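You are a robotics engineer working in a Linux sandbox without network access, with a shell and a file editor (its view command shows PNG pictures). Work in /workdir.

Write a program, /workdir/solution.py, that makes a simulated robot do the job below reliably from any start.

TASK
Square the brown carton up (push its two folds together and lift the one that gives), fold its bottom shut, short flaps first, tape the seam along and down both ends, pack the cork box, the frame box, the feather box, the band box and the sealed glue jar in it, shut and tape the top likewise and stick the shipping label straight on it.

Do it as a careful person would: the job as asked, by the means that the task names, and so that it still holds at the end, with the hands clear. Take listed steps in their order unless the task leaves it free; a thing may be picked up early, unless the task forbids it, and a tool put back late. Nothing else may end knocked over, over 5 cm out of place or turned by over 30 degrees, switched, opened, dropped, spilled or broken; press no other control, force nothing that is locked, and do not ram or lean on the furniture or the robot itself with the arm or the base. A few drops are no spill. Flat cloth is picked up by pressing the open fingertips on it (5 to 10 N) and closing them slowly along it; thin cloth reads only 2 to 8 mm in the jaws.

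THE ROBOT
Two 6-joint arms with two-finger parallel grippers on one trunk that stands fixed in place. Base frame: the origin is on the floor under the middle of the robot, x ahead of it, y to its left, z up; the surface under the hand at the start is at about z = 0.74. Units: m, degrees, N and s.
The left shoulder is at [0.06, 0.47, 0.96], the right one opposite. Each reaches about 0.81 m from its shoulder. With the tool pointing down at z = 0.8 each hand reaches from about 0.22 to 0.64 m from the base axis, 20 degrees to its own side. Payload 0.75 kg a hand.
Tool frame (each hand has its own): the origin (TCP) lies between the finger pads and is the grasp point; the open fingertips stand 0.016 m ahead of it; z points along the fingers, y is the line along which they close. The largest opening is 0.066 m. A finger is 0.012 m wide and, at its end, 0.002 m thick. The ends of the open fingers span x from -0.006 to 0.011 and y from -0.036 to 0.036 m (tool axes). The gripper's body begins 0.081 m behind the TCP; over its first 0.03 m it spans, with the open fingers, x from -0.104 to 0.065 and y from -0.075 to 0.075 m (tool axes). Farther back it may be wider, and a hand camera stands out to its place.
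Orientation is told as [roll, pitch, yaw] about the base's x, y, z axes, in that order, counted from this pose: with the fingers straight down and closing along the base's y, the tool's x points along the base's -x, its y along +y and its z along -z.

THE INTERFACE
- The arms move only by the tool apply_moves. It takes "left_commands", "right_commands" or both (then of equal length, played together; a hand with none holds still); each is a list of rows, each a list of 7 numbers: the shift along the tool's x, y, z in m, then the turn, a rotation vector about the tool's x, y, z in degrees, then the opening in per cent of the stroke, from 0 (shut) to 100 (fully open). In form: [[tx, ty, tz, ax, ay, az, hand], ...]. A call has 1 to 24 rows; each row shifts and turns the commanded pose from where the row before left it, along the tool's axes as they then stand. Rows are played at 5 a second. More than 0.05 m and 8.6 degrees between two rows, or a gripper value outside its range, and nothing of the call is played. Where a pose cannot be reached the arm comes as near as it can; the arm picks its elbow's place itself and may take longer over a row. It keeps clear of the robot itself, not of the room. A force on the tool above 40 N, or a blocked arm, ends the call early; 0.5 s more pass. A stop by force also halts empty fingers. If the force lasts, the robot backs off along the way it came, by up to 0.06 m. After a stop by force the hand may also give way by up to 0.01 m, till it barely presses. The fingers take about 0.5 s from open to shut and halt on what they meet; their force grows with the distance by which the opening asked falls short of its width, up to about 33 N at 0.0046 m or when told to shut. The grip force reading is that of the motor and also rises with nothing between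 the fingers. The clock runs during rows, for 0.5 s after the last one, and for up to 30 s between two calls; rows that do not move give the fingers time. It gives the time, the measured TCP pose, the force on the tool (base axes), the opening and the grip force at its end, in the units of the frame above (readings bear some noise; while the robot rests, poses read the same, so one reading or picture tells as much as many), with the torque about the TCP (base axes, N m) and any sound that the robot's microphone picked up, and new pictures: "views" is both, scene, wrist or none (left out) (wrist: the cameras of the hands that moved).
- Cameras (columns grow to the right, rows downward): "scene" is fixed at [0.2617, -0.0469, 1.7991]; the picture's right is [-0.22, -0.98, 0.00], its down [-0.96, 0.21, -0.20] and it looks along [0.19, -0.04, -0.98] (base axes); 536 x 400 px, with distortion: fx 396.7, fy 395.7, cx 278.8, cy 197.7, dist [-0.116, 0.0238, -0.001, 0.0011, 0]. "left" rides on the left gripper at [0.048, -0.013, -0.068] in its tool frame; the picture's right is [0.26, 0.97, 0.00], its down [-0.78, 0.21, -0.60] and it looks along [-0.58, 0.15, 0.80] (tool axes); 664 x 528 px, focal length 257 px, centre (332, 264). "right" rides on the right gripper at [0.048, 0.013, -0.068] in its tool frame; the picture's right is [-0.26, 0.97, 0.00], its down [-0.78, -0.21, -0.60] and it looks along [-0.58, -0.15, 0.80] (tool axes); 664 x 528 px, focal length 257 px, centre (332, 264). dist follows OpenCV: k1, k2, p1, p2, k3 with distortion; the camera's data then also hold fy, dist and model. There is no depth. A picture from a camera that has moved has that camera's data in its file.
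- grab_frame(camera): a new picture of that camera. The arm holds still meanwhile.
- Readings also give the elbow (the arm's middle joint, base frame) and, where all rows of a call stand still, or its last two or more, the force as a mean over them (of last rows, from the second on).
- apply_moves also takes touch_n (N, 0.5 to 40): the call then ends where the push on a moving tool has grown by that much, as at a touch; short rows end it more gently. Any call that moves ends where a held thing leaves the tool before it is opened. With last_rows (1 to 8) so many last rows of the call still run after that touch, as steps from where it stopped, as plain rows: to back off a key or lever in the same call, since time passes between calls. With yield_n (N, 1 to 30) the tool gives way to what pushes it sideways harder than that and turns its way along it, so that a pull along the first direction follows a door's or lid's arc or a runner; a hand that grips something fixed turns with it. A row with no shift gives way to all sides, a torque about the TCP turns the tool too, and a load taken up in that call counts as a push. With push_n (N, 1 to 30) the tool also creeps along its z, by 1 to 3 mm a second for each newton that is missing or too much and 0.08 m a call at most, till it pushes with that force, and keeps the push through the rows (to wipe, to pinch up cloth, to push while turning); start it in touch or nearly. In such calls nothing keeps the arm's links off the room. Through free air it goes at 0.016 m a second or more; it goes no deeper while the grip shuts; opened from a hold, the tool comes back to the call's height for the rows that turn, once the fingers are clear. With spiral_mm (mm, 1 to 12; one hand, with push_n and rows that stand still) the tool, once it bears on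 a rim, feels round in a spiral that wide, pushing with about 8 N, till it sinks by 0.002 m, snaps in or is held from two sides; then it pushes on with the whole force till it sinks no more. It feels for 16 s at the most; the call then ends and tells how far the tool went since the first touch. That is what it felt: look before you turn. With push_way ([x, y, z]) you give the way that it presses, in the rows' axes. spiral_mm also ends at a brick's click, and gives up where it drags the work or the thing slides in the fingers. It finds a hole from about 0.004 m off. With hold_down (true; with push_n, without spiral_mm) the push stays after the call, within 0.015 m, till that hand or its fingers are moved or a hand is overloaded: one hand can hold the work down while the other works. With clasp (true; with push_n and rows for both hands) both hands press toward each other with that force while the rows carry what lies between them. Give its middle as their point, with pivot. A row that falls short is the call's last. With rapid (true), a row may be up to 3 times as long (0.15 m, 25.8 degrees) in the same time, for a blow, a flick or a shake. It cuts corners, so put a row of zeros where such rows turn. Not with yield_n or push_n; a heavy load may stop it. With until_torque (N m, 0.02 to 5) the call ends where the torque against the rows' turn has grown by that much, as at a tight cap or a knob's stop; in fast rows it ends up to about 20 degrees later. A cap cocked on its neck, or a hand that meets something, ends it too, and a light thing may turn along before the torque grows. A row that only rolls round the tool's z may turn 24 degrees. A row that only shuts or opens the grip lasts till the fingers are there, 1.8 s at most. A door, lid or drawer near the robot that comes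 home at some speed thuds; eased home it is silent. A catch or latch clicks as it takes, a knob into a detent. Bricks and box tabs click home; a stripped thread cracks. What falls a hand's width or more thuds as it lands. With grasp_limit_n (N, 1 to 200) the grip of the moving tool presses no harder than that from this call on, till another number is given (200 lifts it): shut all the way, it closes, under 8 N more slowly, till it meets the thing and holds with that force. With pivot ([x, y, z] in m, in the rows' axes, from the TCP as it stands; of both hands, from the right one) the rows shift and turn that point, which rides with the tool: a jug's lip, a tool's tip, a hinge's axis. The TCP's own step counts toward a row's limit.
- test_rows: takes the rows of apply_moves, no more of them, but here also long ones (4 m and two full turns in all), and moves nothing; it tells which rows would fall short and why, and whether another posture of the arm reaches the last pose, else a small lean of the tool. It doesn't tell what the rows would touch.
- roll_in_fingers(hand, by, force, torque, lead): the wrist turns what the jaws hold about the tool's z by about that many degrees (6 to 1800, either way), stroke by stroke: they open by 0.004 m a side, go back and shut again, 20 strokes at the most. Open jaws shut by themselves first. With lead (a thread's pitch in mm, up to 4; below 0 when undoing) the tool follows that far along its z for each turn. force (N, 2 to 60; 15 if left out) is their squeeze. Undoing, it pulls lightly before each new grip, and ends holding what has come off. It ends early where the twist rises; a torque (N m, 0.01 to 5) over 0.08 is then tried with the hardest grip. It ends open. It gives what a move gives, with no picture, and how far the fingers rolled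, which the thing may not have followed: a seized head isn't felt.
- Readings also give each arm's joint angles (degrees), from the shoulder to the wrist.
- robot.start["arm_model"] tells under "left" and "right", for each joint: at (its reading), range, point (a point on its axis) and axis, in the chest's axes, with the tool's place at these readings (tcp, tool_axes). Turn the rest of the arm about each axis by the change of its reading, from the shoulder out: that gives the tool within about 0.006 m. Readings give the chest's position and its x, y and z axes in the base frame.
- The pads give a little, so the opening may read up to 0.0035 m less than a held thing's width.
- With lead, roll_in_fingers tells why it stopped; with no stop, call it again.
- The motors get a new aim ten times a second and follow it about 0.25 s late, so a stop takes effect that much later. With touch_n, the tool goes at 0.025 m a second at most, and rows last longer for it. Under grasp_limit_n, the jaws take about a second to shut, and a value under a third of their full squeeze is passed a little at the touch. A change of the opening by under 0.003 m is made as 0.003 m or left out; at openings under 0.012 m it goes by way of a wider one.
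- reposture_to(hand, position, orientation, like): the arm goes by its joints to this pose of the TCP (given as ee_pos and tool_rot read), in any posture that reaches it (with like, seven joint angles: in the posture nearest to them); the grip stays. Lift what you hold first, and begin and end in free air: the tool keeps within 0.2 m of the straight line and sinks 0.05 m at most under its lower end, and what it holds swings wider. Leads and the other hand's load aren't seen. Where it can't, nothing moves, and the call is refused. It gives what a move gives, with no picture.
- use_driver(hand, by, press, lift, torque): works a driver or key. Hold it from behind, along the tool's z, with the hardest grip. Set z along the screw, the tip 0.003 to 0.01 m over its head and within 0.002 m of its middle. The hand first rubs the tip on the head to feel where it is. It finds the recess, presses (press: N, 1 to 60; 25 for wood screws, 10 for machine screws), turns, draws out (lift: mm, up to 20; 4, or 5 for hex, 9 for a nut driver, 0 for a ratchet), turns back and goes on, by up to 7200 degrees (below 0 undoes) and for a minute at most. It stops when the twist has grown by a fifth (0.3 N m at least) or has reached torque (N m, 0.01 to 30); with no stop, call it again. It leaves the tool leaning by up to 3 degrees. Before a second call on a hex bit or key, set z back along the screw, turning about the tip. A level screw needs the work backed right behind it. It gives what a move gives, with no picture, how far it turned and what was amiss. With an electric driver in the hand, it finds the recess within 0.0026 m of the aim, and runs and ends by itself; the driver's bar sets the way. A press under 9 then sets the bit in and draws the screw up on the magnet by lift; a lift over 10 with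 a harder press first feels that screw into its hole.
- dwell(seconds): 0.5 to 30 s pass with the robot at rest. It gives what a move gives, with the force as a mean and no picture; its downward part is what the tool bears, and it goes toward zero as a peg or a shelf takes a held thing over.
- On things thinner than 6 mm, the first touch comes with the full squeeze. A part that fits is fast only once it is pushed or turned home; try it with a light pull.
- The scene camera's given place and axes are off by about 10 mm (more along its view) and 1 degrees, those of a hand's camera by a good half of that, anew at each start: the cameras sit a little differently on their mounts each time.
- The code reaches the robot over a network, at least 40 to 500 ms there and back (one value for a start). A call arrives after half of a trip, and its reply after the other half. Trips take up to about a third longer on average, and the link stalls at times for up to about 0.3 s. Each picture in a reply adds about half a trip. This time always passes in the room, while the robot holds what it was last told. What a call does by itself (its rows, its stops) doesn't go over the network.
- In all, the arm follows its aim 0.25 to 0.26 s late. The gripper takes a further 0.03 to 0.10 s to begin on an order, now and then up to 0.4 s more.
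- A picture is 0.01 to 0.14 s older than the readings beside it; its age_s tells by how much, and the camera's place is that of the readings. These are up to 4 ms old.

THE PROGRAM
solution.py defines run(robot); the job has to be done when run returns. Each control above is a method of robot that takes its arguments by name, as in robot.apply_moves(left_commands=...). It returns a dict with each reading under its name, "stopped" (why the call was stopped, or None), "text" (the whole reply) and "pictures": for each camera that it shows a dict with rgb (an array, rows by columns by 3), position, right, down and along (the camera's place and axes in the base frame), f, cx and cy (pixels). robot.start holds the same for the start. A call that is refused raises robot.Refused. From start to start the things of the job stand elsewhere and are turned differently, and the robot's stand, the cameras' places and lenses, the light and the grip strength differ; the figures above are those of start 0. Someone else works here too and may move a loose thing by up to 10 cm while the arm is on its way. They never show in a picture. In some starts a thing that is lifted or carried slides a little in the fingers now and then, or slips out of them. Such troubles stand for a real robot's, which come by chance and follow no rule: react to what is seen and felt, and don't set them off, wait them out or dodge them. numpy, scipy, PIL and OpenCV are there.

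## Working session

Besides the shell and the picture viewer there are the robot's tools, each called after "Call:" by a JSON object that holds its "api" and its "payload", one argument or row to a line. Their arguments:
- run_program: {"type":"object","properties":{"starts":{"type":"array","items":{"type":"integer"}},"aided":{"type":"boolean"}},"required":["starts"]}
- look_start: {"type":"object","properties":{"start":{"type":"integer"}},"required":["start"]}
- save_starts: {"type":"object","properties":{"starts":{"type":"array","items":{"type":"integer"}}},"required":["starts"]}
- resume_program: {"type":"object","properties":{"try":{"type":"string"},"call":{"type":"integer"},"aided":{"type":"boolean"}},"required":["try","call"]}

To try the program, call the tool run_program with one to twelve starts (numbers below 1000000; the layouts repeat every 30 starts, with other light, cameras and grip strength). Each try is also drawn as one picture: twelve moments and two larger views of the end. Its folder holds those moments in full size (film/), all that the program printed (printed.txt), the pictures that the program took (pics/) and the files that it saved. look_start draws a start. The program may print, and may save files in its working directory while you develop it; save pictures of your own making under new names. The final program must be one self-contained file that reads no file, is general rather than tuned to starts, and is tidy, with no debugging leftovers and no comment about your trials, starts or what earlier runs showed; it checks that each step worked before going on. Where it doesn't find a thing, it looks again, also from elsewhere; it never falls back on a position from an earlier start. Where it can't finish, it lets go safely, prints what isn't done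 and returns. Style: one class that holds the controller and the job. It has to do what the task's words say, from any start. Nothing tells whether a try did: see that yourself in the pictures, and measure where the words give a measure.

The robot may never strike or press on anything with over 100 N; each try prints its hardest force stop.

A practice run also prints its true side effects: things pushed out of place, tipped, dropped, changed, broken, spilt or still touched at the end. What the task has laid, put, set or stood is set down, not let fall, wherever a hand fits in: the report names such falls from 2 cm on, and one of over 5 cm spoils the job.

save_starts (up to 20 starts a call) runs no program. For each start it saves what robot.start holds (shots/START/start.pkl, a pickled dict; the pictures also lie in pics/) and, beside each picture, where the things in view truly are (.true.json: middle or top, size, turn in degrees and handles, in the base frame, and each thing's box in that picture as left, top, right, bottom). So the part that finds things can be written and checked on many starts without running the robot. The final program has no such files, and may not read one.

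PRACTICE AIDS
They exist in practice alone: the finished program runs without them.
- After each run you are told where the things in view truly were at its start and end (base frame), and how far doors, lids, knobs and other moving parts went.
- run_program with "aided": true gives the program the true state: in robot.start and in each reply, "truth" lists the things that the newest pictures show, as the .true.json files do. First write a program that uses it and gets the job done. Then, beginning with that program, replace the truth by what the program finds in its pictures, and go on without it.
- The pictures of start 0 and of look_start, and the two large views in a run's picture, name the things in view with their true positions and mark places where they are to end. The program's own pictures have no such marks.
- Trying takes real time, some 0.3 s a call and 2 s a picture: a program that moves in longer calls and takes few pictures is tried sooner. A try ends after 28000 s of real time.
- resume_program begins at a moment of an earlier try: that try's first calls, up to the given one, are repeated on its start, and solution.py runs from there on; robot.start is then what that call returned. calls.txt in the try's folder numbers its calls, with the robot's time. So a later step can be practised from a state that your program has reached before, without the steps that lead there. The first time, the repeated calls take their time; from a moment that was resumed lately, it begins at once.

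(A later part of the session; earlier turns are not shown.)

```bash
cd /workdir && cat src/74_shut.py src/90_run.py
```

```text
    # ------------------------------------------------------------------ folding an end shut

    def on_flap(self, k, fold, radius, attitude, along=0.0, beside=0.0):
        """Fingertips on the outside of a flap; the attitude is in the carton's frame."""
        spot = apply(flap_frame(self.bends[0], k, fold), (along, -BOARD / 2, radius))
        return self.place[CARTON] @ tip_at(spot, attitude, beside)

    def fold_short_flap(self, hand, opening):
        """Folds a short flap in and pinches it to its wall, so that it springs back no higher than level.

        The other hand holds its long flap; pushing close to that one keeps the walls from racking.
        """
        def at(inward, height, lean, tilt, roll):
            spot = np.interp(inward, (0.027, 0.052), (0.065, 0.08 * sin(lean))), inward, height
            attitude = turn(X, max(tilt, 3 + 100 * min(height, 0.06))) @ turn(Y, 180 - lean) @ turn(Z, roll)
            return self.flap(k, 0) @ tip_at(spot, attitude, cos(roll) * STROKE / 2 * Y)

        def path(*hold):
            arc = [(0.06 * sin(fold), 0.06 * cos(fold)) for fold in range(-15, 61, 5)]
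            down = np.linspace((0.052, 0.03), (0.048, -0.03 + 0.03 * sin(hold[1])), 10)
            return [at(*place, *hold) for place in ((-0.018, 0.1), (-0.017, 0.085), (-0.016, 0.07), *arc, *down)]

        k, other = SHORT_FLAP[hand], OTHER[hand]
        self.park(hand)
        self.take_flap(other, self.flap_grasp(other, 0.06, self.place[CARTON], []), STANDING)
        before, self.bends[1 + k] = self.bends[1 + k], 120
        hold = self.best(hand, itertools.product((20, 12, 28), (0, 7, 14), (0, 180)), lambda *hold: path(*hold)[::4],
                         lambda lean, tilt, roll: 0.3 * tilt, opening=STROKE)
        self.bends[1 + k] = before
        self.move(hand, path(*hold)[0], STROKE)
        self.see(CARTON, ('scene', hand), STANDING)
        *way, deep = path(*hold)
        self.play({hand: way[:13]})
        self.trace('short')
        self.play({hand: [*way[13:], deep]})
        for gap in np.linspace(STROKE, opening, 4)[1:]:
            self.opening[hand] = gap
            self.go(hand, deep @ shift(cos(hold[2]) * (gap / 2 - 0.018) * Y), 0.003)
        self.wait(5)
        self.trace('pinch')
        self.opening[hand] = 0.05
        self.play({hand: [*line(self.goal(hand), deep, 0.008), *way[:-10:-1], at(0.052, 0.05, *hold),
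                          at(0.052, 0.08, *hold)]})
        self.bends[1 + k] = 90
        self.leave_flap(other)
        views = self.look('scene', *HANDS)
        self.find(CARTON, views, STANDING)
        self.see_fold(k, views)

    def see_fold(self, k, views):
        """Finds how far a short flap is folded: where its rim lies on the sharpest contrast."""
        half = WIDTH / 2 - 0.002
        rim = np.vstack([np.linspace((-half, -BOARD / 2, FLAP), (half, -BOARD / 2, FLAP), 40),
                         *(np.linspace((x, -BOARD / 2, 0.025), (x, -BOARD / 2, FLAP), 14) for x in (-half, half))])
        outward = 0.002 * np.repeat([Z, -X, X], [40, 14, 14], axis=0)
        screens = np.delete(self.place[CARTON] @ self.body(CARTON), 3 * k + 1, 0)
        scores = np.zeros(116)
        for view in views:
            card = tinted(view, 'card')
            for fold in range(len(scores)):
                points = apply(self.flap(k, fold), [rim - outward, rim + outward])
                pixels = project(view, points)
                inside, outside = sample(view['rgb'], pixels).astype(float)
                contrast = np.minimum(norm(inside - outside) / 40, 1) * sample(card, pixels)[0]
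                scores[fold] += (contrast - 0.2)[in_sight(view, points[0], screens)].sum()
        scores = np.convolve(scores, np.hanning(9) / 4, 'same')
        self.bends[1 + k] = scores.argmax() if scores.max() > 30 else 0
        self.trace('fold %d score %d k%d' % (self.bends[1 + k], scores.max(), k))

    def view_ends(self):
        """Views of the standing carton from above and from both its ends."""
        for hand, side in SIDE.items():
            self.aim_camera(hand, apply(self.place[CARTON], (side * END, 0, 0.03)), WORK_YAW - 90 - 90 * side, 40)
        return self.look('scene', *HANDS)

    def see_long_flaps(self):
        """Finds how the long flaps stand; one that leans in shows less of its outline, so it has to fit better."""
        views = self.view_ends()
        self.find(CARTON, views, STANDING)
        for k in (1, 3, 1):
            fits = []
            for fold in (self.bends[k], -30, 0, 25, 50):
                self.bends[k] = fold
                fits.append(self.fit(CARTON, views, self.place[CARTON], STANDING))
            _, self.place[CARTON], self.bends = max(fits, key=lambda found: found[0] - 0.0004 * found[2][k])

    def clear_long_flaps(self):
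        """Bends long flaps that lean inward out of the way again."""
        if self.bends[[1, 3]].max() > -2:
            pose = self.place[CARTON]
            grasps = {}
            for hand in (RIGHT, LEFT):
                grasps[hand] = self.flap_grasp(hand, 0.07, pose, [(90, 0), (90, -25), (90, -50)])
                self.take_flap(hand, grasps[hand], STANDING)
            self.spread_flaps(pose, grasps, -50)
            self.set_down(pose, grasps[RIGHT])

    def fold_short_flaps(self):
        """Folds the short flaps till they stay level: any higher, they wedge under the long ones."""
        self.see(CARTON, ('scene', RIGHT), STANDING)
        for opening, hand in itertools.product((0.02, 0.017, 0.014), HANDS):
            if self.bends[1 + SHORT_FLAP[hand]] < 85:
                self.shift_carton()
                self.clear_long_flaps()
                self.fold_short_flap(hand, opening)
        if self.bends[[2, 4]].min() < 80:
            raise RuntimeError('the short flaps do not stay down')

    def fold_long_flaps(self):
        """Each hand folds a long flap while the other one steadies the carton; the left one then holds both down."""
        def left(fold, radius, along, side, outer=0):
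            attitude = pointing(180, 57, 90 - 90 * side)
            return self.on_flap(0, fold, radius, attitude, along, outer * side * STROKE / 2 * Y)

        def right(side, slope):
            return [self.on_flap(2, fold, np.interp(fold, (30, 90), (0.062, 0.052)), pointing(-90, slope, 90 * side),
                                 0, side * STROKE / 2 * Y) for fold in np.linspace(near, 90, 24)]

        for _ in range(4):
            self.shift_carton()
            far, near = self.bends[1], self.bends[3] - 20
            side, = self.best(LEFT, zip((1, -1)),
                              lambda side: [left(far, 0.1, 0.035, side), left(90, 0.044, 0.055, side, 1)],
                              skip=(CARTON, RIGHT))
            hold = self.best(RIGHT, itertools.product((1, -1), (52, 56, 60, 64)), right,
                             lambda side, slope: 0.3 * slope, skip=(CARTON, LEFT), enough=8)
            self.move(RIGHT, right(*hold)[0], STROKE)
            self.move(LEFT, left(far, 0.1, 0.035, side), 0.045)
            if self.see(CARTON, spread=STANDING) < 0.01:
                break
        self.go(LEFT, left(self.bends[1], 0.05, 0.01, side), 0.015)
        self.go(LEFT, left(0, 0.03, 0.005, side), 0.006)
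        self.grip(LEFT, 0)
        self.bends[[2, 4]] = 79  # If the long flap jams, the short ones have to go lower.
        self.play({RIGHT: right(*hold)})
        self.press(RIGHT, -10 * Z - 3 * self.place[CARTON][:3, 1])
        self.trace('near')
        if self.lag(RIGHT)[2] > 0.01:
            raise RuntimeError('the near long flap does not go down')
        self.grip(LEFT, 0.026)
        self.go(LEFT, left(0, 0.05, 0.055, side), 0.015)
        self.opening[LEFT] = STROKE
        self.go(LEFT, left(-5, 0.062, 0.055, side, 1), 0.01)
        self.play({LEFT: [left(fold, np.interp(fold, (40, 90), (0.062, 0.044)), 0.055, side, 1)
                          for fold in np.linspace(-5, 90, 22)]})
        self.press(LEFT, -18 * Z)
        self.press(RIGHT, 0 * Z)
        self.go_by(RIGHT, 0.05 * (Z + self.place[CARTON][:3, 1]))
        ajar, self.bends[1:5] = self.bends.copy(), 90
        if self.lag(LEFT)[2] > 0.008 or self.see(CARTON) > 0.025:
            self.bends = ajar
            raise RuntimeError('the far long flap does not go down')

    # ------------------------------------------------------------------ taping

    def gun_twist(self, pose, limit):
        """The least turn of the lying gun about its handle with which the right wrist can hold it."""
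        def twisted(angle):
            return shift(GUN_GRASP[:3, 3]) @ turn(Z, angle) @ shift(-GUN_GRASP[:3, 3])

        def path(angle):
            return [raised(pose @ twisted(angle) @ GUN_GRASP, height) for height in (0, 0.04, 0.08)]

        return twisted(*self.best(RIGHT, zip(range(-limit, limit + 1, 3)), path, lambda angle: 0.6 * abs(angle),
                                  opening=STROKE, skip=(GUN, TABLE), enough=limit - 4))

    def take_gun(self):
        """Takes the gun up with its nose on the table at first: held level, its weight twists it in the fingers."""
        def rise(swing, drag):
            poses = [lying @ shift(NOSE - drag * part * X) @ turn(Z, swing * part) @ turn(Y, 40 * part)
                     @ shift(-NOSE) @ GUN_GRASP for part in np.linspace(0, 1, 14)]
            return poses + line(poses[-1], raised(poses[-1], 0.05), count=5)

        for _ in range(5):
            if self.pick(RIGHT, GUN, self.gun_twist(self.place[GUN], 12) @ GUN_GRASP, 0.022, 200):
                break
        else:
            raise RuntimeError('the tape gun cannot be picked up')
        if self.gun_rest is None:
            self.gun_rest = self.place[GUN]
        self.held[RIGHT] = GUN, np.linalg.inv(GUN_GRASP)
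        lying = self.goal(RIGHT) @ np.linalg.inv(GUN_GRASP)
        way = self.best(RIGHT, itertools.product((0, 12, -12, 24, -24), (0.04, 0.1)), lambda *way: rise(*way)[3:],
                        lambda swing, drag: 0.1 * abs(swing) + 30 * drag, skip=[TABLE])
        self.play({RIGHT: rise(*way)})

    def put_gun_back(self):
        """Lays the gun where it was; if it droops in the fingers, the table levels it."""
        pose = self.gun_rest @ self.gun_twist(self.gun_rest, 18)
        self.move(RIGHT, raised(pose @ GUN_GRASP, 0.1))
        self.check_grip(RIGHT, 'scene', RIGHT)
        slid = (np.linalg.inv(self.held[RIGHT][1]) - GUN_GRASP)[:3, 3]
        self.held[RIGHT] = GUN, np.linalg.inv(shift(slid) @ GUN_GRASP)
        self.lower(RIGHT, pose)
        self.gun_rest = None

    def roller_at(self, along, height, lean):
        """The tool pose that has the roller over the seam, at a height above the shut end."""
        gun = shift((along, 0, FACE + height)) @ turn(Y, 90 + lean) @ turn(X, -90)
        return self.holding_at(RIGHT, self.place[CARTON] @ gun)

    def hold_top(self, along, across, azimuths, opening=0.0, slopes=(45, 55)):
        """The left hand bears on the shut carton, pointing the first of some ways if it can."""
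        def pose(azimuth, slope):
            return self.place[CARTON] @ tip_at((along, across, FACE), pointing(azimuth, slope))

        target = pose(*self.best(LEFT, itertools.product(azimuths, slopes), lambda *hold: [pose(*hold)],
                                 lambda azimuth, slope: 0.2 * (abs(azimuth - azimuths[0]) + slope), opening=opening))
        self.move(LEFT, raised(target, 0.025 + opening / 2), opening)
        self.go(LEFT, target, 0.005)
        self.press(LEFT, -20 * Z)

    def press_tape(self, force):
        """Presses the roller on an end wall, harder till the tape is heard to take; tells whether it was."""
        self.sounds = []
        for gain in (1, 1.25, 1.5):
            if 'rip' not in self.sounds:
                self.press(RIGHT, gain * force, 10)
        return 'rip' in self.sounds

    def sight_gun(self):
        """Sees, looking along the seam, how the gun has swung in the fingers."""
        self.check_grip(RIGHT, 'scene', LEFT)
        if norm(apply(self.held[RIGHT][1], GUN_GRASP[:3, 3])) > 0.015:
            raise RuntimeError('the tape gun has slid in the fingers')

    def tape_far_end(self):
        """Starts the strip on the far end wall and rolls it up to the edge."""
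        for lean in (-5, 10, -15):
            self.move(RIGHT, self.roller_at(-ON_WALL - 0.025, 0.03, lean))
            self.sight_gun()
            self.see(CARTON)
            along = self.place[CARTON][:3, 0]
            self.touch(RIGHT, self.roller_at(-ON_WALL, -0.044, -15), along)
            self.trace('wall', GUN)
            if self.press_tape(12 * along):
                break
            self.go(RIGHT, self.roller_at(-ON_WALL - 0.025, -0.044, -15), 0.005, force=0 * Z)
        else:
            raise RuntimeError('the tape does not take on the end wall')
        self.go(RIGHT, self.roller_at(-ON_WALL, -0.002, -15), 0.003)
        self.go(RIGHT, self.roller_at(-ON_WALL, 0.004, -15), 0.0015, force=0 * Z)
        self.go(RIGHT, self.roller_at(-ON_WALL, 0.025, 0), 0.004)

    def tape_seam(self):
        """Rolls the strip along the seam; the left hand holds the flaps shut till the tape does."""
        along, across = self.place[CARTON][:3, :2].T
        self.sounds = []
        for start, push in ((-0.097, 16), (-0.08, 20)):
            if 'rip' not in self.sounds:
                self.press(RIGHT, 0 * Z, 2)
                self.go(RIGHT, self.roller_at(start, 0.024, 6), 0.004)
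                self.check_grip(RIGHT, 'scene', LEFT)
                for height in (0.02, ROLLER):
                    self.go(RIGHT, self.roller_at(start, height, 6), 0.004)
                self.press(RIGHT, -push * Z, 10)
                self.trace('top', GUN)
                self.go(RIGHT, self.roller_at(-0.04, ROLLER, 6), 0.005)
                self.trace('top', GUN)
        self.press(LEFT, 0 * Z)
        self.go_by(LEFT, 0.03 * (Z + along))
        self.go_by(LEFT, -0.2 * across)
        self.go(RIGHT, self.roller_at(0.08, ROLLER, 10), 0.006)
        self.hold_top(0, -0.066, (125, 140, 110))
        self.trace('edge')
        self.go(RIGHT, self.roller_at(0.101, ROLLER, 10), 0.003, force=-9 * Z)
        self.press(RIGHT, 0 * Z)

    def tape_near_end(self):
        """Rolls the strip down the near end wall and tips the gun to cut it."""
        along = self.place[CARTON][:3, 0]
        self.play({RIGHT: [self.roller_at(*place) for place in
                           np.linspace((0.101, ROLLER + 0.002, 10), (ON_WALL + 0.012, ROLLER + 0.005, 61), 15)]})
        for height in (-0.016, -0.024):  # Any higher, the roller catches on the wall's edge.
            self.go(RIGHT, self.roller_at(ON_WALL + 0.008, height + 0.001, 61), 0.004, force=0 * Z)
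            self.trim(RIGHT)
            self.go(RIGHT, self.roller_at(ON_WALL, height, 61), 0.003)
            self.press_tape(-10 * along)
            self.trace('near', GUN)
            self.go(RIGHT, self.roller_at(ON_WALL, -0.049, 61), 0.003)
            if self.lag(RIGHT)[2] < 0.01:
                break
        for lean in range(37, 15, -5):
            if self.sounds[-1:] != ['snap']:
                self.go(RIGHT, self.roller_at(ON_WALL, -0.049, lean), swing=3)
        self.go(RIGHT, shift(0.03 * along) @ self.goal(RIGHT), 0.015, force=0 * Z)
        self.go_by(RIGHT, 0.08 * Z)

    def lay_tape(self):
        self.tape_far_end()
        self.tape_seam()
        self.tape_near_end()
        self.strip_laid = True

    def taped_share(self, views, start, end):
        """The share of a stretch of the seam, carried on down the end walls, that is redder than the card beside it."""
        along, across = np.meshgrid(np.arange(start, end, 0.002), np.outer((0.007, 0.012, 0.034, 0.039), (1, -1)))
        spots = np.stack([np.clip(along, -END, END), across, FACE - np.maximum(np.abs(along) - END, 0)], -1)
        outward = self.place[CARTON][:3, :3] @ (Z if start * end < 0 else np.sign(end) * X)
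        points, votes = apply(self.place[CARTON], spots), [False]
        for view in views:
            seen = in_sight(view, points.reshape(-1, 3), self.obstacles([CARTON])).reshape(along.shape)
            seen &= unit(view['pose'][:3, 3] - points) @ outward > 0.35
            hue = sample(hsv(view), project(view, points))[..., 0]
            votes += list(cv2.blur(hue[4:] - hue[:4], (3, 1)).mean(0)[seen.all(0)] > 2)
        return np.mean(votes)

    def inspect_tape(self):
        """Checks that the flaps stay shut and that the tape runs along the seam and down both ends."""
        views = self.view_ends()
        if not self.find(CARTON, views, STANDING):
            raise RuntimeError('the flaps do not stay shut')
        stretches = ((-END - 0.034, -END - 0.008), (-END, END), (END + 0.008, END + 0.034))
        shares = [self.taped_share(views, *stretch) for stretch in stretches]
        self.trace('tape %s %s' % (np.round(shares, 2), self.bends.round()))
        self.bends[1:5] = 90
        if min(shares) < 0.6:
            raise RuntimeError('the tape does not run all the way')

    def seal(self):
        """Folds the long flaps down and tapes the seam."""
        if not self.strip_laid:
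            if self.bends[[1, 3]].max() < 40 and self.bends[[2, 4]].min() < 80:
                self.fold_short_flaps()
            if self.bends[[1, 3]].min() < 40:
                self.fold_long_flaps()
            else:
                self.bends[1:5] = 90
                self.hold_top(0.055, 0, (180, 165, 150), STROKE)
            if not self.holds(GUN):
                self.take_gun()
            self.lay_tape()
            self.stand_back(LEFT)
            self.put_gun_back()
        self.strip_laid = False
        self.inspect_tape()


    # ------------------------------------------------------------------ the job

    def release_carton(self, hand):
        """Lowers the carton to the table, unless the other hand still has it, and lets go of its flap."""
        pose = self.pose_of(CARTON)
        if not self.clamped(OTHER[hand]):
            self.go_by(hand, self.resting(pose)[:3, 3] - pose[:3, 3], 0.005)
            self.place[CARTON] = self.resting(pose)
        self.leave_flap(hand)

    def clear_hand(self, hand):
        """Sets down what a hand holds and takes it off the work."""
        if self.has_lost(hand):
            del self.held[hand]
            self.grip(hand, 0.03, grasp_limit_n=200)
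        elif self.clamped(hand) and self.held.get(hand, (CARTON,))[0] == CARTON:
            self.release_carton(hand)
        self.withdraw(hand)
        name = self.held.get(hand, (None,))[0]
        if name == GUN:
            self.put_gun_back()
        elif name in GOODS:
            self.put_aside(hand)
        self.park(hand)

    def let_go_safely(self):
        """Clears both hands, an empty one first, however often that is interrupted."""
        waiting = sorted(HANDS, key=self.held.__contains__)
        for hand in waiting * 3:
            if hand in waiting:
                try:
                    self.forget_aims()
                    self.clear_hand(hand)
                    waiting.remove(hand)
                except (RuntimeError, self.robot.Refused) as trouble:
                    print(f'While clearing the {hand} hand: {trouble}.')

    def take_stock(self):
        """Finds out how a mishap has left the carton and the loose things."""
        self.see(CARTON, ('scene',), STANDING if self.upright() else LYING)
        self.review()
        if self.upright() and self.bends[[1, 3]].min() < 40:
            self.see_long_flaps()

    def attempt(self, step, tries=4):
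        """Does a step; after a mishap the hands let go, the table is looked over and the step is taken up again."""
        for left in reversed(range(tries)):
            try:
                return step()
            except (RuntimeError, self.robot.Refused) as trouble:
                print(f'Mishap: {trouble}.')
                self.trace('MISHAP')
                self.let_go_safely()
                if not left:
                    raise
                if CARTON in self.place:
                    self.take_stock()

    def steps(self):
        return [('find the things', self.survey), ('open the carton', self.open_carton),
                ('square the carton up', self.square_walls), ('fold the short bottom flaps', self.fold_short_flaps),
                ('shut and tape the bottom', self.seal), ('turn the carton over', self.turn_over),
                *((f'pack the {name}', functools.partial(self.pack, name)) for name in SLOTS),
                ('fold the short top flaps', self.fold_short_flaps), ('shut and tape the top', self.seal),
                ('lay the label on', self.lay_label), ('rub the label down', self.rub_label)]

    def run(self):
        steps = self.steps()
        for k, (_, step) in enumerate(steps):
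            try:
                self.attempt(step)
            except (RuntimeError, self.robot.Refused) as trouble:
                print(f'Gave up, because {trouble}. Not done: {", ".join(what for what, _ in steps[k:])}.')
                return
        print('The carton is packed, taped and labelled.')


def run(robot):
    CartonPacker(robot).run()
```

```bash
cd /workdir && cat src/00_head.py src/20_shapes.py src/40_motion.py
```

```text
"""Squares a flat carton up, tapes its bottom, packs it, tapes its top and labels it.

Lengths are in metres, angles in degrees, forces in newtons; poses are 4 x 4 matrices in the base frame.
"""
import functools
import itertools
import re

import cv2
import numpy as np
from scipy import sparse
from scipy.sparse.csgraph import connected_components
from scipy.spatial.transform import Rotation

LEFT, RIGHT = HANDS = ('left', 'right')
SIDE, OTHER = {LEFT: 1, RIGHT: -1}, {LEFT: RIGHT, RIGHT: LEFT}
X, Y, Z = np.eye(3)

# The arms.
UPPER_ARM, FOREARM, HAND, ELBOW_OFFSET = 0.30585, 0.3, 0.1997, 11.228
LIMITS = np.array([[-175, -104, 2, -175, -105, -175], [175, 70, 178, 175, 126, 175]])
STIFFNESS = np.array([3.3, 4.6, 6.0, 1.1, 3.0, 0.35])  # N m per degree
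STROKE = 0.066
FINGER_SPHERES = 20
FINGERTIP = np.array([0.004, 0.0, 0.016])


def block(centre, size):
    """A box, as the matrix that maps the cube from -1 to 1 onto it."""
    return shift(centre) @ np.diag([*np.divide(size, 2), 1])


def drum(centre, radius, height, count=8):
    """An upright cylinder made of boxes."""
    slab = block((0, 0, 0), (2 * radius, 2 * radius * np.tan(np.pi / 2 / count), height))
    return shift(centre) @ turn(Z, np.arange(count) * 180 / count) @ slab


def edge_points(boxes, spacing):
    """Points along the edges of boxes: for each its box, its place in the cube and its edge's axis."""
    index, places, along = [], [], []
    for k, axis in itertools.product(range(len(boxes)), range(3)):
        count = int(np.ceil(2 * norm(boxes[k, :3, axis]) / spacing))
        grid = np.meshgrid((2 * np.arange(count) + 1) / count - 1, (-1, 1), (-1, 1))
        places.append(np.roll(np.reshape(grid, (3, -1)).T, axis, 1))
        index += [k] * 4 * count
        along += [axis] * 4 * count
    return np.array(index), np.c_[np.vstack(places), np.ones(len(index))], np.array(along)


def on_boxes(boxes, index, places):
    return np.einsum('nij,nj->ni', boxes[index, :3], places)


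def wireframe(boxes, spacing=0.025):
    """Evenly thinned points on the edges of boxes."""
    points = on_boxes(boxes, *edge_points(boxes, spacing / 3)[:2])
    points = points[np.argsort(-norm(points - points.mean(0)))]
    return points[np.unique(np.round(points / spacing), axis=0, return_index=True)[1]]


def distance(points, boxes):
    """Signed distance of each point from each box."""
    half = np.linalg.norm(boxes[:, :3, :3], axis=1)
    ways = boxes[:, :3, :3] / half[:, None]
    local = np.tensordot(points, ways, (-1, 1)) - np.einsum('ki,kij->kj', boxes[:, :3, 3], ways)
    beyond = np.abs(local) - half
    return norm(np.maximum(beyond, 0)) + np.minimum(beyond.max(-1), 0)


def cast(origin, rays, boxes):
    """How far each ray runs, in its own lengths, till it meets one of the boxes."""
    back = np.linalg.inv(boxes)
    start = back[:, :3, :3] @ origin + back[:, :3, 3]
    way = np.tensordot(rays, back[:, :3, :3], (-1, 2)) + 1e-12
    enter, leave = ((-np.sign(way) - start) / way).max(-1), ((np.sign(way) - start) / way).min(-1)
    return np.where((enter < leave) & (enter > 0), enter, np.inf).min(-1)


def hand_spheres(opening):
    """Spheres (x, y, z, radius) that fill the fingers, their rail, the cameras and the wrist."""
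    finger = [(0.004, 0.004, 0.0, 0.009), (-0.009, 0.007, -0.001, 0.011), (-0.024, 0.01, -0.003, 0.015),
              (-0.044, 0.013, -0.008, 0.02), (-0.064, 0.013, -0.006, 0.01)]
    spheres = [(x, side * (opening / 2 + r), z, r) for z, r, *xs in finger for x in xs for side in (1, -1)]
    spheres += [(x, y, -0.092, 0.016) for y in np.linspace(-0.06, 0.06, 7) for x in (-0.01, 0.01)]
    spheres += [(0.05, 0, -0.082, 0.02), (-0.05, 0, -0.13, 0.018)]
    spheres += [(x, y, z, 0.02) for x, z in ((-0.1, -0.115), (-0.08, -0.128), (-0.105, -0.135))
                for y in (-0.008, 0.008)]
    return np.array(spheres + [(-0.008, 0, z, 0.036) for z in (-0.125, -0.16, -0.2)])


def arm_spheres(hand, q, carried):
    """Centres and radii of spheres round an arm and what it carries, for a stack of postures."""
    tool, elbow, wrist = forward(hand, q)
    centres = carried[:, :3] @ np.swapaxes(tool[:, :3, :3], 1, 2) + tool[:, None, :3, 3]
    links = [np.linspace(wrist, elbow, 8, axis=1), np.linspace(elbow, shoulder(hand), 6, axis=1)]
    return np.concatenate([centres, *links], 1), np.r_[carried[:, 3], np.full(14, 0.04)]


# What the arms stand on; the robot keeps them off it by their readings, not by their true places.
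STAND = block((0, 0, 0.796), (0.36, 1.2, 0.062))[None]

# Colours as ranges of hue, saturation and value, once the picture is balanced on the table's green.
TABLE_GREEN = vec(0.3825, 0.5, 0.435)
COLOURS = {
    'table': ((115, 175), (0.13, 0.34), (0.12, 9)),
    'card': ((25, 52), (0.27, 1), (0.1, 9)),
    'tape': ((22, 41), (0.54, 1), (0.1, 9)),
    'red': ((-15, 15), (0.35, 1), (0.1, 9)),
    'yellow': ((42, 62), (0.42, 1), (0.1, 9)),
    'green': ((120, 160), (0.35, 1), (0.08, 9)),
    'blue': ((200, 230), (0.36, 1), (0.1, 9)),
    'white': ((-180, 360), (-1, 0.12), (0.36, 9)),
    'pale': ((-180, 360), (-1, 0.18), (0.22, 9)),
}

# The things of the job, each in its own frame.
TABLE, CARTON, GUN, LABEL, FEEDER = 'table', 'carton', 'tape gun', 'shipping label', 'label feeder'
CORKS, FRAMES, FEATHERS, BANDS, JAR = 'cork box', 'frame box', 'feather box', 'band box', 'glue jar'
GOODS = {CORKS: ('blue', vec(0.084, 0.055, 0.027)), FRAMES: ('green', vec(0.095, 0.042, 0.04)),
         FEATHERS: ('yellow', vec(0.09, 0.05, 0.03)), BANDS: ('red', vec(0.06, 0.045, 0.029)),
         JAR: ('pale', vec(0.044, 0.044, 0.038))}
SHAPES = {name: {colour: block((0, 0, 0), size)[None]} for name, (colour, size) in GOODS.items()}
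SHAPES[JAR] = {'pale': drum((0, 0, 0), 0.022, 0.038), 'white': drum(0.019 * Z, 0.022, 0.0004)}
SHAPES[LABEL] = {'white': block((0, 0, 0), (0.114, 0.076, 0.0004))[None]}
SHAPES[FEEDER] = {None: block((0.027, 0, -0.0385), (0.118, 0.12, 0.074))[None]}
# The gun's origin is the middle of its roller; x runs from the handle to the roller, y toward the roll.
SHAPES[GUN] = {
    'tape': drum((-0.107, 0.0595, 0), 0.0537, 0.049, 14),
    'red': np.array([block((-0.2305, 0.0315, 0), (0.129, 0.022, 0.028)),
                     block((-0.2305, 0.0315, 0), (0.129, 0.019, 0.031)),
                     *drum((-0.107, 0.0595, 0.024), 0.0367, 0.002, 10)]),
    None: np.array([block((-0.03, 0.01, 0), (0.085, 0.045, 0.05))]),
}
RESTING = {GUN: 0.029, LABEL: 0.075, CARTON: 0.006, **{name: size[2] / 2 for name, (_, size) in GOODS.items()}}
ROLLER, NOSE = 0.0125, vec(0.015, 0, -0.029)
GUN_GRASP = shift((-0.186, 0.0315, -0.009)) @ pointing(0, 50, 180)
GUN_SLIPS = (0, -0.015 * Z, 0.015 * X, -0.03 * Z, 0.03 * X, 0.02 * (X - Z), 0.05 * X)

# The carton's x runs along its length and its z toward the end that is being worked on.
LENGTH, WIDTH, BOARD, FLAP = 0.21, 0.15, 0.0035, 0.0755
LONG_HINGE, SHORT_HINGE = 0.0505, 0.047
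END, FACE = LENGTH / 2 + BOARD, LONG_HINGE + BOARD / 2
ON_WALL = END + ROLLER
# The flaps that each hand works on.
LONG_FLAP, SHORT_FLAP = {LEFT: 0, RIGHT: 2}, {LEFT: 1, RIGHT: 3}

# Where both arms reach all sides of the carton.
WORK_SPOT, WORK_YAW = vec(0.39, -0.13), 143
# Where the right hand reaches into it both ways round, and each thing's place in it: x, y, layer and yaw.
PACKING_SPOT, PACKING_YAW = vec(0.38, -0.19), 100
SLOTS = {CORKS: (-0.032, -0.027, 0, 90), FEATHERS: (0.03, -0.025, 0, 90), BANDS: (-0.033, 0.046, 0, 0),
         JAR: (0.024, 0.047, 0, 0), FRAMES: (0, -0.022, 0.029, 90)}
# Azimuth, slope and roll with which the left hand fits between the table and the opening carton.
PIN_HOLDS = ((-15, 42, 70), (-25, 39, 60), (-20, 40, 50), (-30, 36, 50))
# The space over the flat carton, in its own frame, with what its opening takes beside it.
SHEET = block((-0.008, 0, 0), (0.385, 0.4, 0.262))


def wall_frame(skew, k):
    """The middle of a wall, with x along it and y inward; `skew` is the angle between the walls."""
    middle = (1 if k in (1, 2) else -1) * (LENGTH * X if k % 2 else WIDTH * heading(skew)) / 2
    return shift(middle) @ turn(Z, 180 * (k // 2) + skew * (k % 2)) @ shift(-BOARD / 2 * Y)


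def flap_frame(skew, k, fold, end=1):
    """The middle of a flap's hinge, turned inward with the flap."""
    return wall_frame(skew, k) @ shift(end * (SHORT_HINGE if k % 2 else LONG_HINGE) * Z) @ turn(X, -end * fold)


def carton_panels(bends):
    """Walls and flaps; `bends` holds the angle between the walls, then the four upper and four lower folds."""
    panels = []
    for k, (span, hinge) in enumerate([(LENGTH, LONG_HINGE), (WIDTH, SHORT_HINGE)] * 2):
        panels.append(wall_frame(bends[0], k) @ block((0, 0, 0), (span, BOARD, 2 * hinge)))
        for end, fold in ((1, bends[1 + k]), (-1, bends[5 + k])):
            panels.append(flap_frame(bends[0], k, fold, end) @ block(end * FLAP / 2 * Z, (span - 0.004, BOARD, FLAP)))
    return np.array(panels)


def edge_grasp(along, lean, roll, depth=0.03, tilt=0.0):
    """The tool on a flap's free edge, in the flap's frame; it leans along the flap and tilts outward from it."""
    return tip_at((along, 0, FLAP - depth), turn(X, tilt) @ turn(Y, 180 + lean) @ turn(Z, roll))


def before_edge(grasp):
    """Where the tool waits before it takes a flap."""
    tip = apply(grasp, FINGERTIP)
    return shift((tip[0], 0, FLAP + 0.016)) @ turn(X, 57 * grasp[1, 2]) @ shift(-tip) @ grasp


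def label_grasp(swing, side):
    """The tool on the label's free end, swung round in the plane of the pads."""
    return tip_at((-0.045, 0, 0), pointing(0, 25, 90 * side) @ turn(Y, swing * side))


def drooping_label():
    """The label as it hangs from the fingers."""
    strips, end = [], shift(-0.045 * X) @ turn(Y, 25) @ shift(-0.012 * X)
    for bend in (0, 12, 6, 2):
        end = end @ turn(Y, bend) @ shift(0.0285 * X)
        strips.append(end @ block(-0.014 * X, (0.029, 0.076, 0.0004)))
    return np.array(strips)


# In the fingers the label droops, and the gun shows the tape that runs from its roll round its roller.
HELD_SHAPES = {**SHAPES, LABEL: {'white': drooping_label()}, GUN: {
    'tape': np.array([*SHAPES[GUN]['tape'], *drum((0, 0, 0), ROLLER, 0.049, 4),
                      shift((-0.028, 0.051, 0)) @ turn(Z, -48.7) @ block((0, 0, 0), (0.114, 0.0004, 0.049))]),
    'red': SHAPES[GUN]['red'],
    None: np.array([shift((-0.09, 0.03, -0.0275)) @ turn(Z, -18) @ block((0, 0, 0), (0.2, 0.035, 0.003))]),
}}
# The ways of the label's held end, off the feeder and on to the carton.
PEELING = ((0, 0, 0.006), (-0.02, 0, 0.012), (-0.04, 0, 0.03), (-0.06, 0, 0.11))
LAYING = ((0.023, 0, 0.1), (0.023, 0, 0.064), (0.012, 0, 0.045), (0.004, 0, 0.025), (0.001, 0, 0.012))

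CELL = 0.005
GRID = np.stack(np.meshgrid(np.arange(0.15, 0.85, CELL), np.arange(-0.8, 0.55, CELL), 0, indexing='ij'), -1)[:, :, 0]
CORNERS = np.array(list(itertools.product((-1, 1), repeat=3)))
# How far a thing may be from where it is thought to be: shift, turn, then the carton's bends.
ON_TABLE = (0.03, 0.03, 0, 0, 0, 15)
LYING = (0.03, 0.03, 0.01, 0, 0, 15, 15, *[3] * 8)
STANDING = (0.03, 0.03, 0.001, 0, 0, 10, 3, *[8] * 4)
INSIDE = (0.01, 0.01, 0.003, 3, 5, 10)
HANGING = (0.02, 0.02, 0.01, 4, 4, 8, 15, *[3] * 8)


def first(items):
    return items[0]


class CartonPacker:
    """Drives both arms, keeps track of the things on the table and does the job."""

    def __init__(self, robot):
        self.robot = robot
        self.reply = robot.start
        self.random = np.random.default_rng(0)
        # What the calibration finds.
        self.offset = {hand: np.zeros(6) for hand in HANDS}
        self.base = {hand: np.eye(4) for hand in HANDS}
        self.mount = {camera: np.eye(4) for camera in (*HANDS, 'scene')}
        self.gains = {camera: np.ones(3) / 255 for camera in self.mount}
        # What each arm has been told; for one that is adrift, the pose that its rows count from is only guessed.
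        self.sent, self.adrift = {}, set()
        self.guess_commands()
        self.aim = {hand: self.joints(hand) for hand in HANDS}
        self.drift, self.strain, self.bias = ({hand: np.zeros(6) for hand in HANDS} for _ in range(3))
        self.force = {hand: np.zeros(3) for hand in HANDS}
        self.opening = {hand: STROKE for hand in HANDS}
        self.sounds = []
        # The room.
        self.table = 0.74
        self.edges = vec(0.15, 0.55)
        self.fixtures = [*STAND]
        self.unknown = [block((0.6, 0, 0.8), (0.8, 2, 0.12)), block((0.85, 0, 0.9), (0.34, 2, 0.3))]
        self.place = {}
        self.held = {}
        self.bends = np.r_[2.0, np.zeros(8)]
        self.size = {name: size for name, (_, size) in GOODS.items()}
        self.packed = []
        self.gun_rest = None
        self.strip_laid = False

    # ------------------------------------------------------------------ readings

    def read_pose(self, hand):
        pose = shift(self.reply[hand + '_ee_pos'])
        pose[:3, :3] = Rotation.from_euler('xyz', self.reply[hand + '_tool_rot'], degrees=True).as_matrix()
        return pose @ turn(Y, 180)

    def joints(self, hand):
        """True joint angles; the pose reading is finer than the joint readings wherever the two agree."""
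        coarse = np.delete(np.array(self.reply[hand + '_joint angles'], float), 2)
        fine = inverse(hand, self.read_pose(hand), 1 if coarse[4] > 0 else -1)
        return (fine if np.abs(fine - coarse).max() < 1 else coarse) + self.offset[hand]

    def tool(self, hand):
        """Where the tool truly is."""
        return self.base[hand] @ forward(hand, self.joints(hand))[0]

    def goal(self, hand):
        """Where the tool is meant to be."""
        return self.base[hand] @ forward(hand, self.aim[hand])[0]

    def lag(self, hand):
        return (self.tool(hand) - self.goal(hand))[:3, 3]

    def posture(self, hand, poses, bend=None):
        return inverse(hand, np.linalg.inv(self.base[hand]) @ poses, bend or np.sign(self.aim[hand][4]))

    def leeway(self, hand, q):
        """How far postures are from the joints' ends and from a straight elbow or wrist, roughly in degrees."""
        read = q - self.offset[hand]
        ends, bent = np.minimum(read - LIMITS[0], LIMITS[1] - read).min(-1), np.minimum(np.abs(q), np.abs(read))
        return np.nan_to_num(np.min([ends, 0.7 * (bent[..., 2] - 21), 1.5 * bent[..., 4] - 7], 0), nan=-99)

    def gap(self, hand):
        return self.reply[hand + '_grip_width']

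    # ------------------------------------------------------------------ moving

    def command(self, hand, q, force):
        """The pose to send for the joints to rest at q with a force, despite their give and their friction."""
        sag, friction = slack(hand, q)
        name, grip = self.held.get(hand, (None, None))
        lever = forward(hand, q)[0][:3, :3] @ (grip[:3, 3] if name == GUN else FINGERTIP)
        wrench = np.r_[force, np.cross(lever, force)]
        if name == GUN:
            wrench += 3 * np.r_[Z, np.cross(0.36 * lever, Z)]
< truncated lines 311-315 >
...and] = np.clip(self.drift[hand] + travel / 0.15, -1, 1)
        return forward(hand, q - self.offset[hand] + friction * self.drift[hand] - sag + strain)[0]

    def guess_commands(self):
        """At the start and after a stop, the robot counts its rows from poses that keep the arms where they are."""
        for hand in HANDS:
            q = self.joints(hand) - self.offset[hand]
            self.sent[hand] = forward(hand, q - slack(hand, q)[0])[0]
        self.adrift = set(HANDS)

    def play(self, paths, forces=None, **options):
        """Leads hands through poses, five a second, with `forces` as their last push or one for each pose."""
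        count = max(map(len, paths.values()))
        postures = {hand: self.posture(hand, np.array([*path] + [path[-1]] * (count - len(path))))
                    for hand, path in paths.items()}
        for hand, q in postures.items():
            jump = np.abs(np.diff([self.aim[hand], *q], axis=0)).max()
            low, high = LIMITS + self.offset[hand]
            if not (((q > low - 3) & (q < high + 3)).all() and jump < 90):
                raise RuntimeError(f'the {hand} arm cannot reach')
        pushes = {hand: (forces or {}).get(hand, self.force[hand]) for hand in paths}
        pushes = {hand: push if push.ndim > 1 else np.linspace(self.force[hand], push, count + 1)[1:]
                  for hand, push in pushes.items()}
        rows = [{hand: self.sent[hand] for hand in paths}]
        for k in range(count):
            swing = max(np.abs(postures[hand][k] - self.aim[hand]).max() for hand in paths)
            last, poses = rows[-1], {hand: self.command(hand, postures[hand][k], pushes[hand][k]) for hand in paths}
            parts = max(int(swing / 13) + 1, *(len(line(last[hand], poses[hand], 0.045, 8)) for hand in paths))
            rows += [dict(zip(paths, row)) for row in zip(*(line(last[h], poses[h], count=parts) for h in paths))]
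        self.force.update({hand: push[-1] for hand, push in pushes.items()})
        self.send(rows[1:], **options)

    def send(self, rows, **options):
        """Sends poses as relative rows, in as many calls as it takes."""
        while rows:
            commands = {hand + '_commands': [] for hand in rows[0]}
            for row in rows[:24]:
                for hand, pose in row.items():
                    step = [*between(self.sent[hand], pose), 100 * min(self.opening[hand] / STROKE, 1)]
                    commands[hand + '_commands'].append([float(value) for value in step])
                    self.sent[hand] = pose
            self.reply = self.robot.apply_moves(**commands, **options)
            self.sounds += re.findall(r'\b(?:rip|snap)\b', self.reply['text'])
            stopped, last = self.reply['stopped'], re.search(r'row (\d+)', self.reply['text'])
            played = min(int(last[1]) if last else 24, len(rows))
            if stopped:
                self.guess_commands()
                if 'held thing' not in stopped or any(map(self.has_lost, HANDS)):
                    self.forget_aims()
                    raise RuntimeError(f'a move ended early ({stopped})')
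                # A flap that slides off the fingers is reported as a thing let go: carry on from there.
                onward = [line(self.sent[hand], pose, count=4) for hand, pose in rows[played - 1].items()]
                rows[played:played] = [dict(zip(rows[0], poses)) for poses in zip(*onward)]
            elif 'out of reach' in self.reply['text']:
                self.sent.update(rows[played - 1])
                self.adrift.update(rows[0])
                self.forget_aims()
                raise RuntimeError('a pose is out of reach')
            rows = rows[played if stopped else 24:]

    def forget_aims(self):
        """Takes the arms as they stand."""
        for hand in HANDS:
            self.aim[hand], self.force[hand] = self.joints(hand), np.zeros(3)
            self.drift[hand], self.strain[hand], self.bias[hand] = np.zeros((3, 6))

    def clamped(self, hand):
        """Whether a hand that is told to shut has something between its fingers."""
        return self.opening[hand] == 0 and self.gap(hand) > 0.0006

    def has_lost(self, hand):
        name = self.held.get(hand, (None,))[0]
        return name is not None and self.gap(hand) < {LABEL: -1, CARTON: 0.0006}.get(name, 0.012)

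    def go(self, hand, target, pace=0.03, swing=7.0, force=None):
        start = self.goal(hand)
        self.play({hand: eased(start, line(start, target, pace, swing))}, None if force is None else {hand: force})

    def go_by(self, hand, offset, pace=0.03):
        self.go(hand, shift(offset) @ self.goal(hand), pace)

    def go_both(self, targets, pace=0.02, swing=6.0, forces=None):
        count = max(len(line(self.goal(hand), pose, pace, swing)) for hand, pose in targets.items())
        self.play({hand: line(self.goal(hand), pose, count=count) for hand, pose in targets.items()}, forces)

    def press(self, hand, force, rows=5):
        self.play({hand: [self.goal(hand)] * rows}, {hand: force})

    def grip(self, hand, opening, **options):
        self.opening[hand] = opening
        self.play({hand: [self.goal(hand)] * 3}, **options)

    def trim(self, *hands):
        """Makes up for what free arms stand off their aims."""
        for hand in hands:
            self.bias[hand] = np.clip(self.bias[hand] + self.aim[hand] - self.joints(hand), -2.5, 2.5)
        self.play({hand: [self.goal(hand)] * 2 for hand in hands})

    def wait(self, seconds):
        self.reply = self.robot.dwell(seconds=seconds)

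    # ------------------------------------------------------------------ keeping clear

    def pose_of(self, name):
        for hand, (held, grip) in self.held.items():
            if held == name:
                return self.tool(hand) @ grip
        return self.place[name]

    def holds(self, name):
        return any(held == name for held, _ in self.held.values())

    def parts(self, name, bends=None):
        """A thing's boxes by their colour, in its own frame."""
        if name == CARTON:
            return {'card': carton_panels(self.bends if bends is None else bends)}
        return (HELD_SHAPES if self.holds(name) else SHAPES)[name]

    def body(self, name):
        return np.concatenate(list(self.parts(name).values()))

    def obstacles(self, skip=()):
        """The boxes of all that stands in the room, the carton's last."""
        names = sorted((name for name in self.place if name not in (*skip, *self.packed)), key=CARTON.__eq__)
        return np.concatenate([self.fixtures + self.unknown, *(self.pose_of(name) @ self.body(name) for name in names)])

    def carried(self, hand, opening=None):
        """Spheres round a hand and what it holds, in the tool's frame."""
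        spheres = hand_spheres(self.opening[hand] if opening is None else opening)
        if hand in self.held:
            name, grip = self.held[hand]
            points = wireframe(grip @ self.body(name))
            spheres = np.vstack([spheres, np.c_[points, np.full(len(points), 0.002)]])
        return spheres

    def gauge(self, hand, opening=None, skip=(), working=False):
        """A function that gives, for postures, the room to each obstacle, the table, the other arm and the shoulder.

        The fingers of a working hand may touch the table and the carton.
        """
        other = OTHER[hand]
        skip = [*skip, *(name for name, _ in self.held.values())]
        boxes, carried = self.obstacles(skip), self.carried(hand, opening)
        touchable = slice(len(self.obstacles([*skip, CARTON])), -2)
        (others,), other_radii = arm_spheres(other, self.aim[other][None], self.carried(other))

        def room(q):
            centres, radii = arm_spheres(hand, q, carried)
            squares = (centres ** 2).sum(-1)[..., None] + (others ** 2).sum(-1) - 2 * centres @ others.T
            apart = (np.sqrt(np.abs(squares)) - other_radii).min(-1) + (1 if other in skip else -0.008)
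            above = centres[..., 2] - self.table + (TABLE in skip)
            own = norm((centres - shoulder(hand))[..., :2]) - 0.11 + (np.arange(len(radii)) >= len(carried))
            own = np.minimum(own, distance(arm_spheres(hand, q - self.offset[hand], carried)[0], STAND)[..., 0])
            gaps = np.dstack([distance(centres, boxes), above, apart, own]) - radii[:, None]
            gaps[:, :FINGER_SPHERES, touchable] += working
            return gaps.min(1)
        return room

    def margins(self, hand, poses, skip):
        """The margin (degrees or millimetres) with which an open hand can come down on each of many poses."""
        q = self.posture(hand, np.array([raised(poses, height) for height in np.linspace(0, 0.07, 4)]), 1)
        margins, room = np.minimum(self.leeway(hand, q).min(0), 20), self.gauge(hand, STROKE, skip, working=True)
        for k in zip(*np.nonzero(margins > 0)):
            margins[k] = min(margins[k], 1000 * room(q[(slice(None), *k)]).min())
        return margins

    def choose(self, hand, paths, costs=0.0, opening=None, skip=(), bend=1, enough=14):
        """Index and margin (degrees or millimetres) of the path that is easiest to reach and keeps clearest."""
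        q = self.posture(hand, np.array(paths), bend)
        jumps = np.abs(np.diff(q, axis=1, prepend=q[:, :1])).max((1, 2))
        margins = np.where(jumps > 150, -99, np.minimum(self.leeway(hand, q).min(1), enough))
        room, checked = self.gauge(hand, opening, skip, working=True), margins <= -99
        while True:
            k = np.argmax(np.minimum(margins, 10 * margins - 45) - costs)
            if checked[k]:
                return k, margins[k]
            margins[k], checked[k] = min(margins[k], 1000 * room(q[k]).min()), True

    def best(self, hand, options, path, cost=None, **settings):
        """The option, a tuple of arguments for `path` and `cost`, whose path suits a hand best."""
        options = list(options)
        costs = np.array([cost(*option) if cost else 0 for option in options])
        k, margin = self.choose(hand, [path(*option) for option in options], costs, **settings)
        if margin < -4:
            raise RuntimeError(f'the {hand} hand has no room to work')
        return options[k]

    def route(self, hand, end):
        """Postures through which the arm gets to `end` with room to spare."""
        start, room = self.aim[hand], self.gauge(hand)
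        ends = np.array([start, end])
        tight, tools = room(ends), forward(hand, ends)[0][:, :3, 3]

        def free(a, b):
            q = np.linspace(a, b, int(np.abs((b - a) * (1, 1, 1, 0.4, 0.5, 0.4)).max() / 2) + 2)
            away = norm(forward(hand, q)[0][:, None, :3, 3] - tools)
            need = np.minimum((tight - 0.003 + 0.12 * np.maximum(away[..., None] - 0.03, 0)).min(1), 0.03)
            return all((room(q[k::4]) > need[k::4]).all() for k in range(min(4, len(q))))

        if free(start, end):
            return [end]
        trees = [[[start]], [[end]]]
        for k in range(500):
            spread = vec(12, 10, 12, 15, 15, 20) * (0.5 + k / 100)
            via = start + (end - start) * self.random.choice([0, 0.5, 1]) + self.random.normal(size=6) * spread
            via[1] -= spread[1]
            if self.leeway(hand, via) < 4 or via[4] * start[4] < 0 or room(via[None]).min() < min(0.02, tight.min()):
                continue
            links = [next((branch + [via] for branch in tree[:1] + tree[:0:-1][:3] if free(branch[-1], via)), None)
                     for tree in trees]
            if all(links):
                return links[0][1:] + links[1][-2::-1]
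            for tree, link in zip(trees, links):
                if link:
                    tree.append(link)
        raise RuntimeError(f'the {hand} arm finds no free way')

    def reposture(self, hand, q):
        """Sends an arm to a posture by its joints; its rows then count from there."""
        pose = self.command(hand, q, 0 * Z)
        angles = Rotation.from_matrix((pose @ turn(Y, 180))[:3, :3]).as_euler('xyz', degrees=True)
        self.reply = self.robot.reposture_to(hand=hand, position=pose[:3, 3].tolist(), orientation=angles.tolist(),
                                             like=np.insert(q, 2, 0).tolist())
        self.sent[hand] = pose
        self.adrift.discard(hand)

    def travel(self, hand, end):
        """Takes an arm through free air to a posture."""
        self.bias[hand] = np.zeros(6)
        if end[4] * self.aim[hand][4] < 0:
            aloft = vec(10, -20, 95, 0, -25 * np.sign(end[4]), 0)
            self.travel(hand, aloft)
            self.reposture(hand, aloft * (1, 1, 1, 1, -1, 1))
        path, start = [], self.aim[hand]
        pace = 0.025 if hand in self.held else 0.038
        for stop in self.route(hand, end):
            poses = forward(hand, np.linspace(start, stop, 11))[0]
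            steps = np.array([between(a, b) for a, b in zip(poses, poses[1:])]) * 10
            count = max(norm(steps[:, :3]).max() / pace, norm(steps[:, 3:]).max() / 7, np.abs(stop - start).max() / 12)
            poses = self.base[hand] @ forward(hand, np.linspace(start, stop, int(count) + 2))[0]
            path, start = path + eased(poses[0], poses[1:]), stop
        self.play({hand: path})
        if hand in self.adrift:
            self.reposture(hand, end)

    def move(self, hand, target, opening=None, bend=1):
        """Takes a tool through free air to a pose."""
        end = self.posture(hand, target, bend)
        if self.leeway(hand, end) < -3:
            raise RuntimeError(f'the {hand} arm cannot reach')
        if opening is not None:
            self.opening[hand] = opening
        self.travel(hand, end)

    def park(self, *hands):
        for hand in hands:
            rest = shift((0.3, 0.6 * SIDE[hand], 1.05)) @ pointing(0, 90)
            if norm(between(self.goal(hand), rest)) > 0.01:
                self.move(hand, rest)

    def withdraw(self, hand):
        """Draws a hand away from whatever it is close to, along the clearest way."""
        if self.force[hand].any():
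            self.press(hand, 0 * Z)
        room = self.gauge(hand)
        for _ in range(4):
            if room(self.aim[hand][None]).min() > 0.015:
                return
            tool, options = self.goal(hand), []
            slants = [unit(heading(azimuth) + rise * Z) for azimuth in range(0, 360, 30) for rise in (0.1, 1)]
            for way in (Z, -tool[:3, 2], *slants):
                path = line(tool, shift(0.05 * way) @ tool, 0.008)
                q = self.posture(hand, np.array(path))
                if self.leeway(hand, q).min() > min(self.leeway(hand, self.aim[hand]), 3) - 1:
                    options.append((np.minimum(room(q).min(1), 0.02).mean() + 0.006 * way[2], path))
            if options:
                self.play({hand: max(options, key=first)[1]})

    def stand_back(self, *hands):
        for hand in hands:
            self.withdraw(hand)
        self.park(*hands)
```

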